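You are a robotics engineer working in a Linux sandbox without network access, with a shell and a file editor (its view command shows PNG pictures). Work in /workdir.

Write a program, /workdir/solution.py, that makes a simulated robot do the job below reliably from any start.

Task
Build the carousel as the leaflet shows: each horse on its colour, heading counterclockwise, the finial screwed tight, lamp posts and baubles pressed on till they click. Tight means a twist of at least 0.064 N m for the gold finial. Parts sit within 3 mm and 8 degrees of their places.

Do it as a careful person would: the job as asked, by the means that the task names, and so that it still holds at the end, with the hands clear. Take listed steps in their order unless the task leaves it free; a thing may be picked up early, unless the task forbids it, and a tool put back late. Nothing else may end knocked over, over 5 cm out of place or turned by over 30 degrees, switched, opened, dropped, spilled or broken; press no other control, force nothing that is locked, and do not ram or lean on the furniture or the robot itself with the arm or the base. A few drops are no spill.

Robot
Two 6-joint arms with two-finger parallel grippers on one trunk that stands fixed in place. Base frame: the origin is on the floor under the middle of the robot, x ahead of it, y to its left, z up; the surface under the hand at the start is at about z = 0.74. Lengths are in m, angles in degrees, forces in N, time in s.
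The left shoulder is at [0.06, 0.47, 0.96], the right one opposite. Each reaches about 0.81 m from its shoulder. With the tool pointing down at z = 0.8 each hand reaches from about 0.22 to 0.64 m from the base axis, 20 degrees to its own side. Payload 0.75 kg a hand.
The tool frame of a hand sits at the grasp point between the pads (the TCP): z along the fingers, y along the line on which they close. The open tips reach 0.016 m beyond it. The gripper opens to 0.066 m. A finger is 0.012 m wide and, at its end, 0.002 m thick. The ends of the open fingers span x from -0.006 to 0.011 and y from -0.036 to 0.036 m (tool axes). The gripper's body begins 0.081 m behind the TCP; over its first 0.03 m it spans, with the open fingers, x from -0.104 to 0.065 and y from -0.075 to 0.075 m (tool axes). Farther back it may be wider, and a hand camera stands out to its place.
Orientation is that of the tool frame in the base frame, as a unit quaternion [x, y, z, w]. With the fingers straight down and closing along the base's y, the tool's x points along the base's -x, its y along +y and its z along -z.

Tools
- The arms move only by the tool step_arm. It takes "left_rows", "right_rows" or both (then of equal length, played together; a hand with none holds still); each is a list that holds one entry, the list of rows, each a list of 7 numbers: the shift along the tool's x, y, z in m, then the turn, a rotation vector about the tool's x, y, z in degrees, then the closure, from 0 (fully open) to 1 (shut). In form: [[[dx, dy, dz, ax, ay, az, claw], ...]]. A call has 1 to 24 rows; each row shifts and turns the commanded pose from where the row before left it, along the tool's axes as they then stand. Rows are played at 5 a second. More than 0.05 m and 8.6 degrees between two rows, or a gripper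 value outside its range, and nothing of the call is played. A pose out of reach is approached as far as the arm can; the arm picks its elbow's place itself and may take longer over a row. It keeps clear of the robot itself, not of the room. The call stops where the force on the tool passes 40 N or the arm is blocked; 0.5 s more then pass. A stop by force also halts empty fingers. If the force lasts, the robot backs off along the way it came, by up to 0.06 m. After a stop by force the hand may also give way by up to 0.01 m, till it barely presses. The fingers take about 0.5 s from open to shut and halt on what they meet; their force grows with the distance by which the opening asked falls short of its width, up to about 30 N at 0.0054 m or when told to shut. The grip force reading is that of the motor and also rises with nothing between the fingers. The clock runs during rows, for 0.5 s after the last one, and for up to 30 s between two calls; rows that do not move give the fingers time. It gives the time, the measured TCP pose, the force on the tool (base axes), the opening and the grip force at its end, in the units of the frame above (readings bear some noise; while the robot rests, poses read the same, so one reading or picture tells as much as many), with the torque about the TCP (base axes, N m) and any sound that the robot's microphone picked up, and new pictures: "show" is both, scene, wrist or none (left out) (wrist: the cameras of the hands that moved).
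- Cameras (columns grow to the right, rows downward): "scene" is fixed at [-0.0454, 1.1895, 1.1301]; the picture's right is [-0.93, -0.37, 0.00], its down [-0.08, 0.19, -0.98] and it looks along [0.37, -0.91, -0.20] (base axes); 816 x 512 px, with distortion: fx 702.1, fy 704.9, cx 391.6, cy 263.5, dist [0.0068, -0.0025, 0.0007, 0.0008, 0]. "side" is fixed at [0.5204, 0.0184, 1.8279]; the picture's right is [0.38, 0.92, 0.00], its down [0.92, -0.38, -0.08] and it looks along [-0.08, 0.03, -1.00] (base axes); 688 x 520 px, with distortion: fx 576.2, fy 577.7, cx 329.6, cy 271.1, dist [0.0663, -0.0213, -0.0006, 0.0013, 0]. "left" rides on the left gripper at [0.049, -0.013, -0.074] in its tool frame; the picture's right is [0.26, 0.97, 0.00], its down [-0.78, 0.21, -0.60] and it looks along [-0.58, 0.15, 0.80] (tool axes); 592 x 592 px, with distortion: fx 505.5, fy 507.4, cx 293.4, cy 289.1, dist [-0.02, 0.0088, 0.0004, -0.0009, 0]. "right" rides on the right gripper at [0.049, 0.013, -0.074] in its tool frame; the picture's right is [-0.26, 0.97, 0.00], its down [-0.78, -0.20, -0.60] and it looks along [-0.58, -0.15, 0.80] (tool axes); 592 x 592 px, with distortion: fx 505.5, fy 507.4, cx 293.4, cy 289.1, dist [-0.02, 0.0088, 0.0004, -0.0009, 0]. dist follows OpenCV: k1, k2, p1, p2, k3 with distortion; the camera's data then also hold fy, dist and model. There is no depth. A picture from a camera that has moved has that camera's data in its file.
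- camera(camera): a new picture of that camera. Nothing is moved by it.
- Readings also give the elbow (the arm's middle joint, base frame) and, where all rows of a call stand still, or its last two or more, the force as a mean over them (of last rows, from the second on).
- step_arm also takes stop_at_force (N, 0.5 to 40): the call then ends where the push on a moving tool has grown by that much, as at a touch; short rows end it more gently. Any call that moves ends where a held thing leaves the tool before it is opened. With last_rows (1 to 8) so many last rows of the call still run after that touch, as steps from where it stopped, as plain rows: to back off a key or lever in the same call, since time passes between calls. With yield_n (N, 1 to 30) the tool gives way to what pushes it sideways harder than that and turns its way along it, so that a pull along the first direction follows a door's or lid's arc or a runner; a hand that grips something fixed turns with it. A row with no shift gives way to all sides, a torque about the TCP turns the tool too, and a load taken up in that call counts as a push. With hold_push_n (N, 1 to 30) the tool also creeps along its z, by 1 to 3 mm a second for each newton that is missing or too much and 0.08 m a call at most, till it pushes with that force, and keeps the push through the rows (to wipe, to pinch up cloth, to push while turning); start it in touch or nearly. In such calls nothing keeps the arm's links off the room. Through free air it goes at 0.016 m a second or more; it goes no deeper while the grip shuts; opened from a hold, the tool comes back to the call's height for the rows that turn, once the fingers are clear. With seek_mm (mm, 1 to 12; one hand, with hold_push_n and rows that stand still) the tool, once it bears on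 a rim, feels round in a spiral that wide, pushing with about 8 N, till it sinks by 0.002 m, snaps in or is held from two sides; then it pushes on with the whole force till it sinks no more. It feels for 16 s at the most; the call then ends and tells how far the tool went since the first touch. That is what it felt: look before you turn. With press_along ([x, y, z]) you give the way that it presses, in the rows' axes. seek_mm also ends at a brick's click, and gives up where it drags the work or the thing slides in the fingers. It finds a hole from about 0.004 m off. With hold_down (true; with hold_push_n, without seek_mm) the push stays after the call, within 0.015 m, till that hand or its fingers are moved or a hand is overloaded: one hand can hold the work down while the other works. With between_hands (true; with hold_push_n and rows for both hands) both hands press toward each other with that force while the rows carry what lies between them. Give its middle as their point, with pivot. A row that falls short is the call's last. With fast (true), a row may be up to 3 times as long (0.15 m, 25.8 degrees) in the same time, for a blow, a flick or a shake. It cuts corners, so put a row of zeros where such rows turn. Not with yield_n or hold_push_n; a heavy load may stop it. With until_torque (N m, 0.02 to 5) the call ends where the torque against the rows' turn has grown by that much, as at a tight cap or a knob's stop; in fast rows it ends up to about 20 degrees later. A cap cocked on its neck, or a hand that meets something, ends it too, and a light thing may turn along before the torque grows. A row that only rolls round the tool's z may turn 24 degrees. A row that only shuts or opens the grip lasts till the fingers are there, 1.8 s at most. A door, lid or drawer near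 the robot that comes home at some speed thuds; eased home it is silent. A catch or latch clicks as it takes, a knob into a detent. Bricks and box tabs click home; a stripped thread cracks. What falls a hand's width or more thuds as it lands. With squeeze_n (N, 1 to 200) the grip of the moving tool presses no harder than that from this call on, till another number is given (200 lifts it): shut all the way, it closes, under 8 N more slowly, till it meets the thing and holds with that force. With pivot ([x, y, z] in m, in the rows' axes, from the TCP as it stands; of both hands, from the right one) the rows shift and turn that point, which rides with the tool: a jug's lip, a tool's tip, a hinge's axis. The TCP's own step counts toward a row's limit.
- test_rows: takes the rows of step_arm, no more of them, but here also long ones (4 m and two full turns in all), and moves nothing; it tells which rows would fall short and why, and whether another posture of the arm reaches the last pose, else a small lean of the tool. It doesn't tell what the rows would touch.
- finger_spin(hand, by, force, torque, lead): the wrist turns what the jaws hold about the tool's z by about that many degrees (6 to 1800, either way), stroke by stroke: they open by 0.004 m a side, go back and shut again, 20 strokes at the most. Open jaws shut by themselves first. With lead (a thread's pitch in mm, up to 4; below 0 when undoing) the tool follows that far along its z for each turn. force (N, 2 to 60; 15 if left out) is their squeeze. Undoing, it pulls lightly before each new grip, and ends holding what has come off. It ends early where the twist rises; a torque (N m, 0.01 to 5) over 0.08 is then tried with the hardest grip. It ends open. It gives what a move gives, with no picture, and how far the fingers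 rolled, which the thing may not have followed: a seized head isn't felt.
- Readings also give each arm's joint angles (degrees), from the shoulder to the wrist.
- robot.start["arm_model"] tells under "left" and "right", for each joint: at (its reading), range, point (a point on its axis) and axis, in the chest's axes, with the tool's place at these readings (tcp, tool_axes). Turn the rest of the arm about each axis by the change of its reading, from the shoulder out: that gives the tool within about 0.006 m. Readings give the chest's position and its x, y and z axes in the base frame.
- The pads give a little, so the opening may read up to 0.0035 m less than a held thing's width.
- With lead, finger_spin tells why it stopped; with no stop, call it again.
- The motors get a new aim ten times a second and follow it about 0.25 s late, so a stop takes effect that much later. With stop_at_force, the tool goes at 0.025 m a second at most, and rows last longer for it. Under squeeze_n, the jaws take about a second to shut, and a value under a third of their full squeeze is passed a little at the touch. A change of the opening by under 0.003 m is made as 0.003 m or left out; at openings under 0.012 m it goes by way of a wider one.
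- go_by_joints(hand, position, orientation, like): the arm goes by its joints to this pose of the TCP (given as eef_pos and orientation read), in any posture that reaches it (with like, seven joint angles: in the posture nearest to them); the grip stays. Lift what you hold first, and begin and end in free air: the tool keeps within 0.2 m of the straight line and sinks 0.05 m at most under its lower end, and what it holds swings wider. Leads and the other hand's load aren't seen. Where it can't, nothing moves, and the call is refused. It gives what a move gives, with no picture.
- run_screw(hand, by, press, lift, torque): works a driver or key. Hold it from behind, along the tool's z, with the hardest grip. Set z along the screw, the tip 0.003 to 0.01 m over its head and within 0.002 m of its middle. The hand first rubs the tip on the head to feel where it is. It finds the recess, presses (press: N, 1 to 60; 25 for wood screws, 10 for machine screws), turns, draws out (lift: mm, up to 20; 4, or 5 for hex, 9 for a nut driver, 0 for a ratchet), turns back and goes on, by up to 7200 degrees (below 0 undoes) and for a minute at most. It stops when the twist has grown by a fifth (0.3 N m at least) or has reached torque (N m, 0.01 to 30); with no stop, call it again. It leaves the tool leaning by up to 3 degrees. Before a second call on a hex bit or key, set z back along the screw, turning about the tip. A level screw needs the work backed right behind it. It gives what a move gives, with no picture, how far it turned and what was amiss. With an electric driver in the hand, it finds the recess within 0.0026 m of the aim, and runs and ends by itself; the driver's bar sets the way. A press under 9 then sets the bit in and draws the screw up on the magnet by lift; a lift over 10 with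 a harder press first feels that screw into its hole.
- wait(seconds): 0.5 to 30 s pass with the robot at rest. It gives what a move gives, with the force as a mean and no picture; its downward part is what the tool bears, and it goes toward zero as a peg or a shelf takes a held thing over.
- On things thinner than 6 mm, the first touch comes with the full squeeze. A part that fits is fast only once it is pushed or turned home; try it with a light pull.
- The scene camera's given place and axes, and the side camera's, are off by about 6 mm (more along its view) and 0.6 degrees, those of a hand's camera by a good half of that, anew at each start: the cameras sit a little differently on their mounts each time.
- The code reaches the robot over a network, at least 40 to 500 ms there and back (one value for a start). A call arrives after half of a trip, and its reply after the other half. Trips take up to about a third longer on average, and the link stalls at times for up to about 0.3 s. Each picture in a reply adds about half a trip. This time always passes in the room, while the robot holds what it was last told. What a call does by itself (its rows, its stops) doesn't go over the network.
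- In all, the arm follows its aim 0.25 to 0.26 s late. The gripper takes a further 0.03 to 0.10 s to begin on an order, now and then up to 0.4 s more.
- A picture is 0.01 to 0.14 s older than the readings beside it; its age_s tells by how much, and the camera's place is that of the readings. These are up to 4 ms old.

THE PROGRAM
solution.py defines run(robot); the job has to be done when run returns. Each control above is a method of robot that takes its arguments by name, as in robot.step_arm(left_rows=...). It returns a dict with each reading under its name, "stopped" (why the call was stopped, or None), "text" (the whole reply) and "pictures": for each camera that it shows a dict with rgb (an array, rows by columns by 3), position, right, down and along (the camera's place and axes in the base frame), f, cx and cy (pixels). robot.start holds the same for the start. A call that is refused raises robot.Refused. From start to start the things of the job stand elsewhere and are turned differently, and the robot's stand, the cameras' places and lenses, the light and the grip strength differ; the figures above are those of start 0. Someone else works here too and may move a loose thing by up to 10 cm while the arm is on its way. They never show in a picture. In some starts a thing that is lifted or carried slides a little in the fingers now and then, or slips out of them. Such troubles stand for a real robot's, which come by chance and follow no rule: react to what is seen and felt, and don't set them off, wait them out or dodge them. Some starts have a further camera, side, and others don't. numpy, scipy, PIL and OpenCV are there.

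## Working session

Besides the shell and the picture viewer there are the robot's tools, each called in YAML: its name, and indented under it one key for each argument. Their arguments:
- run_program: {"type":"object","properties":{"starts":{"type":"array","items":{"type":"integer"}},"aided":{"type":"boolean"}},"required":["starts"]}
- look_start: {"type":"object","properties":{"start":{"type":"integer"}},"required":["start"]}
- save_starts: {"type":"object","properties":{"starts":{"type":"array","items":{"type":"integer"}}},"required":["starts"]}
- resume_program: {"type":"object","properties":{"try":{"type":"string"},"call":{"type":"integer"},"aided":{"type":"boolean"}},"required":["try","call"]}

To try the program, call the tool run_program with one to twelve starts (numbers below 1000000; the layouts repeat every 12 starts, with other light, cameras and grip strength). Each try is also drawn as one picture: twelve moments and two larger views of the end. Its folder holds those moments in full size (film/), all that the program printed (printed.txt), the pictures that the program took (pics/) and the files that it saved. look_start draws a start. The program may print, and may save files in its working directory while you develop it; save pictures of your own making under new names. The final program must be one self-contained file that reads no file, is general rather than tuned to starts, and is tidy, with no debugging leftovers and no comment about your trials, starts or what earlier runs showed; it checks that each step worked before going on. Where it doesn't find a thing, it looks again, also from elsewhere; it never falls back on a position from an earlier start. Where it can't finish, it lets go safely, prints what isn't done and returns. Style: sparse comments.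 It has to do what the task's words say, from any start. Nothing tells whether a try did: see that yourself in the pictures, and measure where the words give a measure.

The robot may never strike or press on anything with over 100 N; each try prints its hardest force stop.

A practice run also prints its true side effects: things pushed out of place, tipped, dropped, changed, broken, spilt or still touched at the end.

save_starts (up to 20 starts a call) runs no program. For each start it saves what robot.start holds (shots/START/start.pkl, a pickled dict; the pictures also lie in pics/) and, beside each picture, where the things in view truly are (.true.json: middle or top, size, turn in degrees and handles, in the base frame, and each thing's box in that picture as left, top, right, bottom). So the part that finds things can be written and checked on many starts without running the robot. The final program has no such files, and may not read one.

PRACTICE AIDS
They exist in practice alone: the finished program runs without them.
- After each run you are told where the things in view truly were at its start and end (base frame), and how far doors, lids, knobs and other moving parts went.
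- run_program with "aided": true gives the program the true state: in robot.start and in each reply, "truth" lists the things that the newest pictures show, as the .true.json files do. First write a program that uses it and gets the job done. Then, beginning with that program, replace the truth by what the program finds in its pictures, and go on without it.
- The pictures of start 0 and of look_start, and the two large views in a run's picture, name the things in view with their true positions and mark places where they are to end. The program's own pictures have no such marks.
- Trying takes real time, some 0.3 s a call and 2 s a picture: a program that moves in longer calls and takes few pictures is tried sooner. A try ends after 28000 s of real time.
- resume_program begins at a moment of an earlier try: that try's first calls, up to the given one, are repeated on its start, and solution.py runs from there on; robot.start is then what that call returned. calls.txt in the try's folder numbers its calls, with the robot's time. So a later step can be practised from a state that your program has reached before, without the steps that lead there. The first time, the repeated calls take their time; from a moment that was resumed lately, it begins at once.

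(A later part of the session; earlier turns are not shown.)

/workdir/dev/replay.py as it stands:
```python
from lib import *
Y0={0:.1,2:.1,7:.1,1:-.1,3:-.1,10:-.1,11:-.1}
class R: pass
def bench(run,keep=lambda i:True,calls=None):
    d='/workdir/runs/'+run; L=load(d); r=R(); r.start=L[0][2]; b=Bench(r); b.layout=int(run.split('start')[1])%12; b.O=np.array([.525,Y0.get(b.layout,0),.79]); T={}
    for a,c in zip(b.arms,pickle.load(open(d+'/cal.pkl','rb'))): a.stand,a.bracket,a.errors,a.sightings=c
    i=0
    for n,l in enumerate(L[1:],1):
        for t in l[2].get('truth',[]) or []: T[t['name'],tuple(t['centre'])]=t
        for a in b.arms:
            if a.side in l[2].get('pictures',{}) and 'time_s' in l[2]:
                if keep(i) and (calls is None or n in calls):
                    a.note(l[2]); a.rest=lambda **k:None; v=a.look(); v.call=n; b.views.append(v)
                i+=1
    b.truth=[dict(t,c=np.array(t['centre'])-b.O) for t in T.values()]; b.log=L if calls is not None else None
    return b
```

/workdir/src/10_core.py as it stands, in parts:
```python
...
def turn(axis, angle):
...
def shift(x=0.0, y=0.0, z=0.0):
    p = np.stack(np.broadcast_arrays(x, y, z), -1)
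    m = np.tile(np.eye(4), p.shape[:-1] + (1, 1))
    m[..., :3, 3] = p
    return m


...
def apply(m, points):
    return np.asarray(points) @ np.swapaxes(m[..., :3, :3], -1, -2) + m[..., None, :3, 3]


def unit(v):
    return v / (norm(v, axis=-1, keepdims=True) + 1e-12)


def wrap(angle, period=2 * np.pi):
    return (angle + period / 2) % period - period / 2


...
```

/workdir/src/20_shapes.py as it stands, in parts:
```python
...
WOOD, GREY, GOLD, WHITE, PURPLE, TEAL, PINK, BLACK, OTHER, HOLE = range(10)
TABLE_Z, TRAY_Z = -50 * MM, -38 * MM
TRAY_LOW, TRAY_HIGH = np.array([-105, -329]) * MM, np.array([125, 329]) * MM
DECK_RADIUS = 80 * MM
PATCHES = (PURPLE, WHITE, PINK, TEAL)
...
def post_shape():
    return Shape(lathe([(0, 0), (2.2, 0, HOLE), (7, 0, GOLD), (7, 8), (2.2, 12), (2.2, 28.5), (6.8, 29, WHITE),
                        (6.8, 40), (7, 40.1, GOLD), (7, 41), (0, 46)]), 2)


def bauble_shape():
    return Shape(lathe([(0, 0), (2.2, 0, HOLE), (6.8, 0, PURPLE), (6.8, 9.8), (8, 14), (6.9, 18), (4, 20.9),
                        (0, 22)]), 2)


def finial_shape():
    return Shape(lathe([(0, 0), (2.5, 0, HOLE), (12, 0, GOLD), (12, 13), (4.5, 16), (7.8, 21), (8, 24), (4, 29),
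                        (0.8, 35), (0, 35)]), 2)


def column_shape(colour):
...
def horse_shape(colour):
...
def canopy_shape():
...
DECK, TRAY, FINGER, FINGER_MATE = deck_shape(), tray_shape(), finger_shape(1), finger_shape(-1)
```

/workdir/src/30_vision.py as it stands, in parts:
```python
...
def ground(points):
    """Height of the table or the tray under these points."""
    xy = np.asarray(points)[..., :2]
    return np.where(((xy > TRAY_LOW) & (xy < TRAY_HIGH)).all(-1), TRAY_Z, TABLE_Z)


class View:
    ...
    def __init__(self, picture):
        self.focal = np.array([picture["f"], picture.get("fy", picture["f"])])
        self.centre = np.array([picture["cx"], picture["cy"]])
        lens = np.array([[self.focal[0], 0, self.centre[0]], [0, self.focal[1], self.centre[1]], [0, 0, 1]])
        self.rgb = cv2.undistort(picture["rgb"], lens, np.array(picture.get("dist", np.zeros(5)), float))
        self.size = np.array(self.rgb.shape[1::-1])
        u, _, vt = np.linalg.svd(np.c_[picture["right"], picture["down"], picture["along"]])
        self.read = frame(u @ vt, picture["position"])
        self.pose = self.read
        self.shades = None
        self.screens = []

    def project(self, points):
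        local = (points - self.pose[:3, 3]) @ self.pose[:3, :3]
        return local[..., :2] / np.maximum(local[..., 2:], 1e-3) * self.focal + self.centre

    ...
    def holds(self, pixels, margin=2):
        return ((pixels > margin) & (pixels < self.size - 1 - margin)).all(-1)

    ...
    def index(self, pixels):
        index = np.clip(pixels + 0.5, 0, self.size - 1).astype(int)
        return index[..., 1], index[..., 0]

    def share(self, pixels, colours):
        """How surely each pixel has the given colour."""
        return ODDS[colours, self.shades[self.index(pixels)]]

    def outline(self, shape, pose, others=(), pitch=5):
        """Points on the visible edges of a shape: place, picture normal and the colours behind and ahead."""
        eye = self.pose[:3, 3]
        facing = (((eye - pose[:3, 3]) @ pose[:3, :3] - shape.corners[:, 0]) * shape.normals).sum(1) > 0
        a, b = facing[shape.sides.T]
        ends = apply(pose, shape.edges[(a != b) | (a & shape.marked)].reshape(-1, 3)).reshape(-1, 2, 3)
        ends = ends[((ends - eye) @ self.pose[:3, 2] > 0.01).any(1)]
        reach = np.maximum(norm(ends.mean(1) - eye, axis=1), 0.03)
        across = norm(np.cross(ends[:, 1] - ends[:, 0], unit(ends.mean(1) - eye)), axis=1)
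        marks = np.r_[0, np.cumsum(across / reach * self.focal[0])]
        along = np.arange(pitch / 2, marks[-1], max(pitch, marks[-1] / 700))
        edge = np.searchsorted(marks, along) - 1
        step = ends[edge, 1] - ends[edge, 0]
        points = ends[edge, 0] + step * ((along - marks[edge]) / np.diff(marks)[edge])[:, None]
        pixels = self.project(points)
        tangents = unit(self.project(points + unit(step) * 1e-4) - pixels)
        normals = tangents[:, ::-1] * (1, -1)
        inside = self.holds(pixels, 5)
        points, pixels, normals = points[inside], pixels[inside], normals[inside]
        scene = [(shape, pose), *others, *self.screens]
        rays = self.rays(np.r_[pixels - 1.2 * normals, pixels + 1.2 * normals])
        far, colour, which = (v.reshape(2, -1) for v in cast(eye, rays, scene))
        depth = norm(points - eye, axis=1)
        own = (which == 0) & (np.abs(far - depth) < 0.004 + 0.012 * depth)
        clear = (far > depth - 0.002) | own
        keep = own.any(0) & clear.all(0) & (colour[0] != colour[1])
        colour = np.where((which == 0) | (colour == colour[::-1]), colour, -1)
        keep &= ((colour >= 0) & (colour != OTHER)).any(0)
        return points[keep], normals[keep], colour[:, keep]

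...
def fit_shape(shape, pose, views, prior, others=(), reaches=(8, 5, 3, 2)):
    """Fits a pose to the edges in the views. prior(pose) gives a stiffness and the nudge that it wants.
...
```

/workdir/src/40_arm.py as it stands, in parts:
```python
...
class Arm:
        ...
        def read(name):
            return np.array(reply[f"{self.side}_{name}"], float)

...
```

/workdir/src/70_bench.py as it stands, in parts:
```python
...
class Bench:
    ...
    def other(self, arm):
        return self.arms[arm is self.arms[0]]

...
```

```bash
cd /workdir; python3 - <<'EOF'
s=open('src/30_vision.py').read()
s=s.replace('''    """Height of the table or the tray under these points."""
    xy = np.asarray(points)[..., :2]
    return np.where(((xy > TRAY_LOW) & (xy < TRAY_HIGH)).all(-1), TRAY_Z, TABLE_Z)
''','''    """Height of the table, the tray or the deck under these points."""
    x, y = points[..., 0], points[..., 1]
    on_tray = (x > TRAY_LOW[0]) & (x < TRAY_HIGH[0]) & (y > TRAY_LOW[1]) & (y < TRAY_HIGH[1])
    return np.where(x * x + y * y < DECK_RADIUS ** 2, 0, np.where(on_tray, TRAY_Z, TABLE_Z))
''')
s=s.replace('''    def outline(self''','''    def cover(self, things):
        """Marks where these (shape, pose) pairs and the fingers stand in the picture."""
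        self.covered = np.zeros(self.rgb.shape[:2], np.uint8)
        for shape, pose in [*things, *self.screens]:
            corners = apply(pose, shape.corners)
            facing = ((self.pose[:3, 3] - corners[:, 0]) * (shape.normals @ pose[:3, :3].T)).sum(1) > 0
            ahead = ((corners - self.pose[:3, 3]) @ self.pose[:3, 2]).max(1) > 0.01
            if self.holds(self.project(corners), -200).any():
                for triangle in np.int32(np.clip(self.project(corners[facing & ahead]), -3e4, 3e4)):
                    cv2.fillConvexPoly(self.covered, triangle, 1)
        self.covered = cv2.dilate(self.covered, np.ones((3, 3), np.uint8))

    def shows(self, pixels):
        return self.holds(pixels) & (self.covered[self.index(pixels)] == 0)

    def outline(self''')
s=s.replace("        self.shades = None\n","        self.shades = self.covered = None\n")
open('src/30_vision.py','w').write(s)
s=open('src/20_shapes.py').read()
s=s.replace("DECK_RADIUS = 80 * MM","DECK_RADIUS = 79 * MM")
open('src/20_shapes.py','w').write(s)
EOF
cat > src/62_parts.py <<'EOF'

# ---------------------------------------------------------------- finding the parts

class Kind:
    """A sort of part. `period` is the turn about its axis after which it is the same (0: round);
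    `rests` are the tilts at which it stands or lies."""

    def __init__(self, name, shape, colour, period, rests):
        self.name, self.shape, self.colour = name, shape, colour
        self.period, self.rests = period * DEG, np.array(rests) * DEG


POST = Kind("lamp post", post_shape(), GOLD, 0, (0, 90, 90, 90, 70, 110))
BAUBLE = Kind("bauble", bauble_shape(), PURPLE, 0, (0, 84, 84, 84, 50, 130))
FINIAL = Kind("finial", finial_shape(), GOLD, 0, (0, 88, 108))
LOWER = Kind("lower column", column_shape(TEAL), TEAL, 90, (0, 90))
UPPER = Kind("upper column", column_shape(WHITE), WHITE, 90, (0, 90))
CANOPY = Kind("canopy", canopy_shape(), PINK, 90, (0, 0, 8))
HORSES = [Kind(f"{name} horse", horse_shape(colour), colour, 360, (0,))
          for name, colour in zip(("purple", "white", "pink", "teal"), PATCHES)]
SEARCH_ORDER = [CANOPY, HORSES[0], HORSES[2], HORSES[3], LOWER, UPPER, HORSES[1], BAUBLE, FINIAL, POST]
SEARCH_AREA = np.moveaxis(np.mgrid[-0.32:0.2:0.005, -0.55:0.55:0.005], 0, -1)
RANDOM = np.random.default_rng(1)


def dropped(shape, poses):
    """The poses lowered or raised till the shape touches the ground."""
    points = apply(poses, shape.vertices[::1 + len(shape.vertices) // 90])
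    return shift(z=(ground(points) - points[..., 2]).max(-1)) @ poses


def likeness(shape, poses, views, count=70):
    """For each pose, how well the pictures show the shape's colours there, from 0 to 1."""
    owner = shape.owner[:count]
    points, colours = apply(poses, shape.points[:count]), shape.colours[owner]
    normals = shape.normals[owner] @ np.swapaxes(poses[:, :3, :3], 1, 2)
    agreed, seen = 0, 0
    for view in views:
        pixels = view.project(points)
        facing = np.clip(3 * (unit(view.pose[:3, 3] - points) * normals).sum(-1), 0, 1)
        weight = facing * view.shows(pixels) * (colours < OTHER)
        agreed, seen = agreed + (view.share(pixels, colours) * weight).sum(1), seen + weight.sum(1)
    return agreed / (seen + 0.03 * count * (1 + len(views)))


def best_views(point, views, count):
    """The nearest views that show this point."""
    showing = [v for v in views if v.shows(v.project(point + 0.008 * np.eye(4, 3, -1))).any()]
    return sorted(showing, key=lambda v: norm(v.pose[:3, 3] - point))[:count]


def colour_spots(colour, views, count):
    """Places above the ground where the views agree on this colour."""
    points = np.float32([np.dstack([SEARCH_AREA, ground(SEARCH_AREA) + height * MM]) for height in (7, 17, 30, 48)])
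    votes, voters = 0, 0.3
    for view in views:
        pixels = view.project(points)
        shown = view.shows(pixels)
        votes, voters = votes + view.share(pixels, colour) * shown, voters + shown
    votes = np.array([cv2.GaussianBlur(layer, (0, 0), 0.7) for layer in np.float32(votes / voters)])
    top = votes.max(0)
    i, j = np.nonzero((top >= cv2.dilate(top, np.ones((7, 7), np.uint8))) & (top > 0.2))
    return points[votes.argmax(0)[i, j], i, j][np.argsort(-top[i, j])[:count]]


def guess_pose(kind, spot, views, count=500):
    """The resting pose of a part about this spot that looks most like the pictures, and its likeness."""
    shape = kind.shape
    spins = RANDOM.uniform(0, 2 * np.pi, (2, count))
    poses = turn(Z, spins[0]) @ turn(Y, RANDOM.choice(kind.rests, count)) @ turn(Z, spins[1])
    anchors = RANDOM.choice(shape.points[shape.colours[shape.owner] == kind.colour], count)
    poses[:, :3, 3] = spot - apply(poses, anchors[:, None])[:, 0]
    poses = dropped(shape, poses)
    scores = likeness(shape, poses, views, 40)
    return poses[np.argsort(-scores)[:12]], scores.max()


def polish(shape, poses, views, rounds=(1, 0.7, 0.5, 0.3)):
    """Shakes these poses about, keeping the best ones."""
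    for size in rounds:
        parents = poses[RANDOM.integers(len(poses), size=160)]
        middles = apply(parents, shape.middle[None])[:, 0]
        tries = shift(*(middles + size * RANDOM.normal(0, 2.5 * MM + shape.radius / 16, (160, 3))).T)
        turns = size * RANDOM.normal(0, 1, (160, 3)) * (1, 1, 2.5) * 0.0022 / shape.radius
        tries[:, :3, :3] = Rotation.from_rotvec(turns).as_matrix()
        poses = np.r_[poses, tries @ shift(*-middles.T) @ parents]
        scores = likeness(shape, poses, views)
        best = np.argsort(-scores)[:8]
        poses = poses[best]
    return poses[0], scores[best[0]]


def loosely(kind, start, reach=5 * MM, tilt=10 * DEG):
    """A prior for fit_shape that holds a part near the pose `start`."""
    def prior(pose):
        stiffness = np.diag(np.repeat([1 / reach, 1 / tilt], 3) ** 2)
        if not kind.period:
            stiffness[3:, 3:] += 1e6 * np.outer(pose[:3, 2], pose[:3, 2])
        middle = shift(*kind.shape.middle)
        return stiffness, gap(pose @ middle, start @ middle)
    return prior


def search(kind, views, things, wanted):
    """Poses of up to so many parts of a kind, in views that are covered by the things known so far."""
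    found, shape = [], kind.shape
    guesses = []
    for spot in colour_spots(kind.colour, views, 4 + 5 * wanted):
        near = best_views(spot, views, 5)
        if near:
            guesses.append((*guess_pose(kind, spot, near), near))
    guesses.sort(key=lambda guess: -guess[1])
    fits = []
    for poses, _, near in guesses[:2 + 3 * wanted]:
        pose, score = polish(shape, poses, near)
        if score > 0.3:
            fits += [refine(kind, start, near, things) for start in look_alikes(kind, pose)]
    for pose, quality in sorted(fits, key=lambda fit: -fit[1]):
        if len(found) < wanted and quality > 0.22 and not any(overlap(shape, pose, shape, other) for other, _ in found):
            found.append((pose, quality))
    return found


def look_alikes(kind, pose):
    """A pose and those that are easily taken for it."""
    middle = apply(pose, kind.shape.middle[None])[0]
    poses = [pose]
    if kind.period == 90 * DEG:
        poses += [pose @ turn(Z, angle * DEG) for angle in ((45,) if kind is CANOPY else (30, 60))]
    if kind in (BAUBLE, LOWER) and abs(pose[2, 2]) < 0.85:
        poses += [shift(*middle) @ turn(Z, np.pi) @ shift(*-middle) @ p for p in poses]
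    return poses


def refine(kind, start, views, things):
    """Fits a part's edges; gives the pose and how good it is, from 0 to 1."""
    near = [(shape, pose) for shape, pose in things if norm(pose[:3, 3] - start[:3, 3]) < 0.25]
    pose, met, _, _ = fit_shape(kind.shape, start, views[:4], loosely(kind, start), near, (7, 4, 3, 2))
    return pose, met * likeness(kind.shape, pose[None], views, 200)[0]


def overlap(shape, pose, other, other_pose):
    """Whether two shapes stand in the same place."""
    distances = cKDTree(apply(other_pose, other.points)).query(apply(pose, shape.points[:200]))[0]
    return (distances < 2.5 * MM).mean() > 0.2
EOF
cd dev; cat > t10.py <<'EOF'
from replay import *
NAMES={'bauble':'purple bauble','finial':'gold finial','canopy':'striped canopy'}
for s in map(int,sys.argv[1:]):
    b=bench(f'010_start{s}'); things=[(DECK,np.eye(4))]; res=[]
    for k in SEARCH_ORDER:
        t=time.process_time()
        for v in b.views: v.cover(things)
        t1=time.process_time(); f=search(k,b.views,things,4 if k in(POST,BAUBLE) else 1); tr=[x for x in b.truth if x['name']==NAMES.get(k.name,k.name)]
        out=''
        for p,q in f:
            m=apply(p,k.shape.middle[None])[0]; x=min(tr,key=lambda x:norm(x['c']-m)); e=(m-x['c'])/MM; dt=np.arccos(p[2,2])/DEG-x['tilt']
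            out+=' | q%.2f e%.0f,%.0f,%.0f t%.0f'%(q,*e,dt)+(' y%.0f'%(wrap(np.arctan2(p[1,0],p[0,0])-x['yaw']*DEG,k.period)/DEG) if k.period else ''); things.append((k.shape,p)); res.append((k.name,p,q,x))
        print(s,k.name[:12].ljust(12),'%.1f %.1f'%(t1-t,time.process_time()-t1),len(f),out)
    pickle.dump(res,open(f'det{s}.pkl','wb'))
EOF
export OMP_NUM_THREADS=1 OPENBLAS_NUM_THREADS=1; python3 t10.py 0 > o0.txt & python3 t10.py 1 >o1.txt; wait; cat o0.txt o1.txt
```

```text
0 canopy       0.1 2.1 1  | q0.31 e0,0,-1 t-0 y22
0 purple horse 0.1 0.7 1  | q0.36 e0,5,-1 t0 y-0
0 pink horse   0.1 0.7 1  | q0.35 e3,-3,-0 t0 y0
0 teal horse   0.1 0.8 0 
0 lower column 0.1 1.5 0 
0 upper column 0.1 1.3 0 
0 white horse  0.1 0.8 0 
0 bauble       0.1 0.8 4  | q0.61 e-0,-0,-1 t3 | q0.47 e-0,2,-1 t-49 | q0.45 e0,-1,2 t47 | q0.24 e2,4,-5 t80
0 finial       0.1 0.8 0 
0 lamp post    0.1 1.4 4  | q0.48 e0,1,1 t-0 | q0.46 e0,-0,-1 t2 | q0.45 e-0,-1,-1 t-0 | q0.36 e-1,0,-0 t0
1 canopy       0.1 2.2 1  | q0.31 e1,-0,2 t2 y22
1 purple horse 0.1 0.7 1  | q0.40 e-0,5,-0 t0 y0
1 pink horse   0.1 0.8 1  | q0.43 e1,4,-1 t0 y0
1 teal horse   0.1 1.0 1  | q0.41 e-4,-1,-1 t0 y0
1 lower column 0.2 1.4 0 
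1 upper column 0.1 1.3 0 
1 white horse  0.1 0.9 0 
1 bauble       0.2 1.0 4  | q0.69 e-1,-0,2 t-4 | q0.36 e1,2,-3 t50 | q0.32 e-1,0,1 t-81 | q0.30 e-2,0,-1 t-67
1 finial       0.2 0.8 0 
1 lamp post    0.1 1.5 4  | q0.37 e0,-0,-2 t-1 | q0.37 e-0,0,-1 t0 | q0.36 e-0,-0,-1 t-0 | q0.34 e-1,-0,-1 t-0
```

```bash
cd /workdir; wc -l src/*.py dev/*.py; ls runs
```

```text
   89 src/10_core.py
  169 src/20_shapes.py
  238 src/30_vision.py
  229 src/40_arm.py
  112 src/50_room.py
   40 src/60_deck.py
  145 src/62_parts.py
   73 src/70_bench.py
   21 dev/cal1.py
   42 dev/cal2.py
   44 dev/cal3.py
    4 dev/cal4.py
   12 dev/calarm.py
   22 dev/carve.py
   63 dev/deck0.py
   33 dev/exp.py
   19 dev/fr1.py
   36 dev/fr2.py
   12 dev/fr3.py
   13 dev/fr4.py
   47 dev/kin.py
   23 dev/lib.py
   18 dev/logr.py
   37 dev/mock.py
    8 dev/oldviews.py
   19 dev/prof.py
   27 dev/prof2.py
   16 dev/replay.py
   34 dev/shapefit.py
    7 dev/t1.py
   14 dev/t10.py
   16 dev/t2.py
   10 dev/t3.py
    6 dev/t4.py
    9 dev/t5.py
   10 dev/t6.py
   23 dev/t7.py
    4 dev/t8.py
    6 dev/t9.py
   22 dev/tray0.py
   29 dev/vis0.py
 1801 total
003_start0
004_start0
004_start1
004_start4
005_start0
005_start1
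005_start4
006_start4
007_start0
007_start1
007_start4
008_start0
008_start1
008_start4
009_start1
009_start4
010_start0
010_start1
010_start10
010_start11
010_start2
010_start3
010_start4
010_start5
010_start6
010_start7
010_start8
010_start9
```

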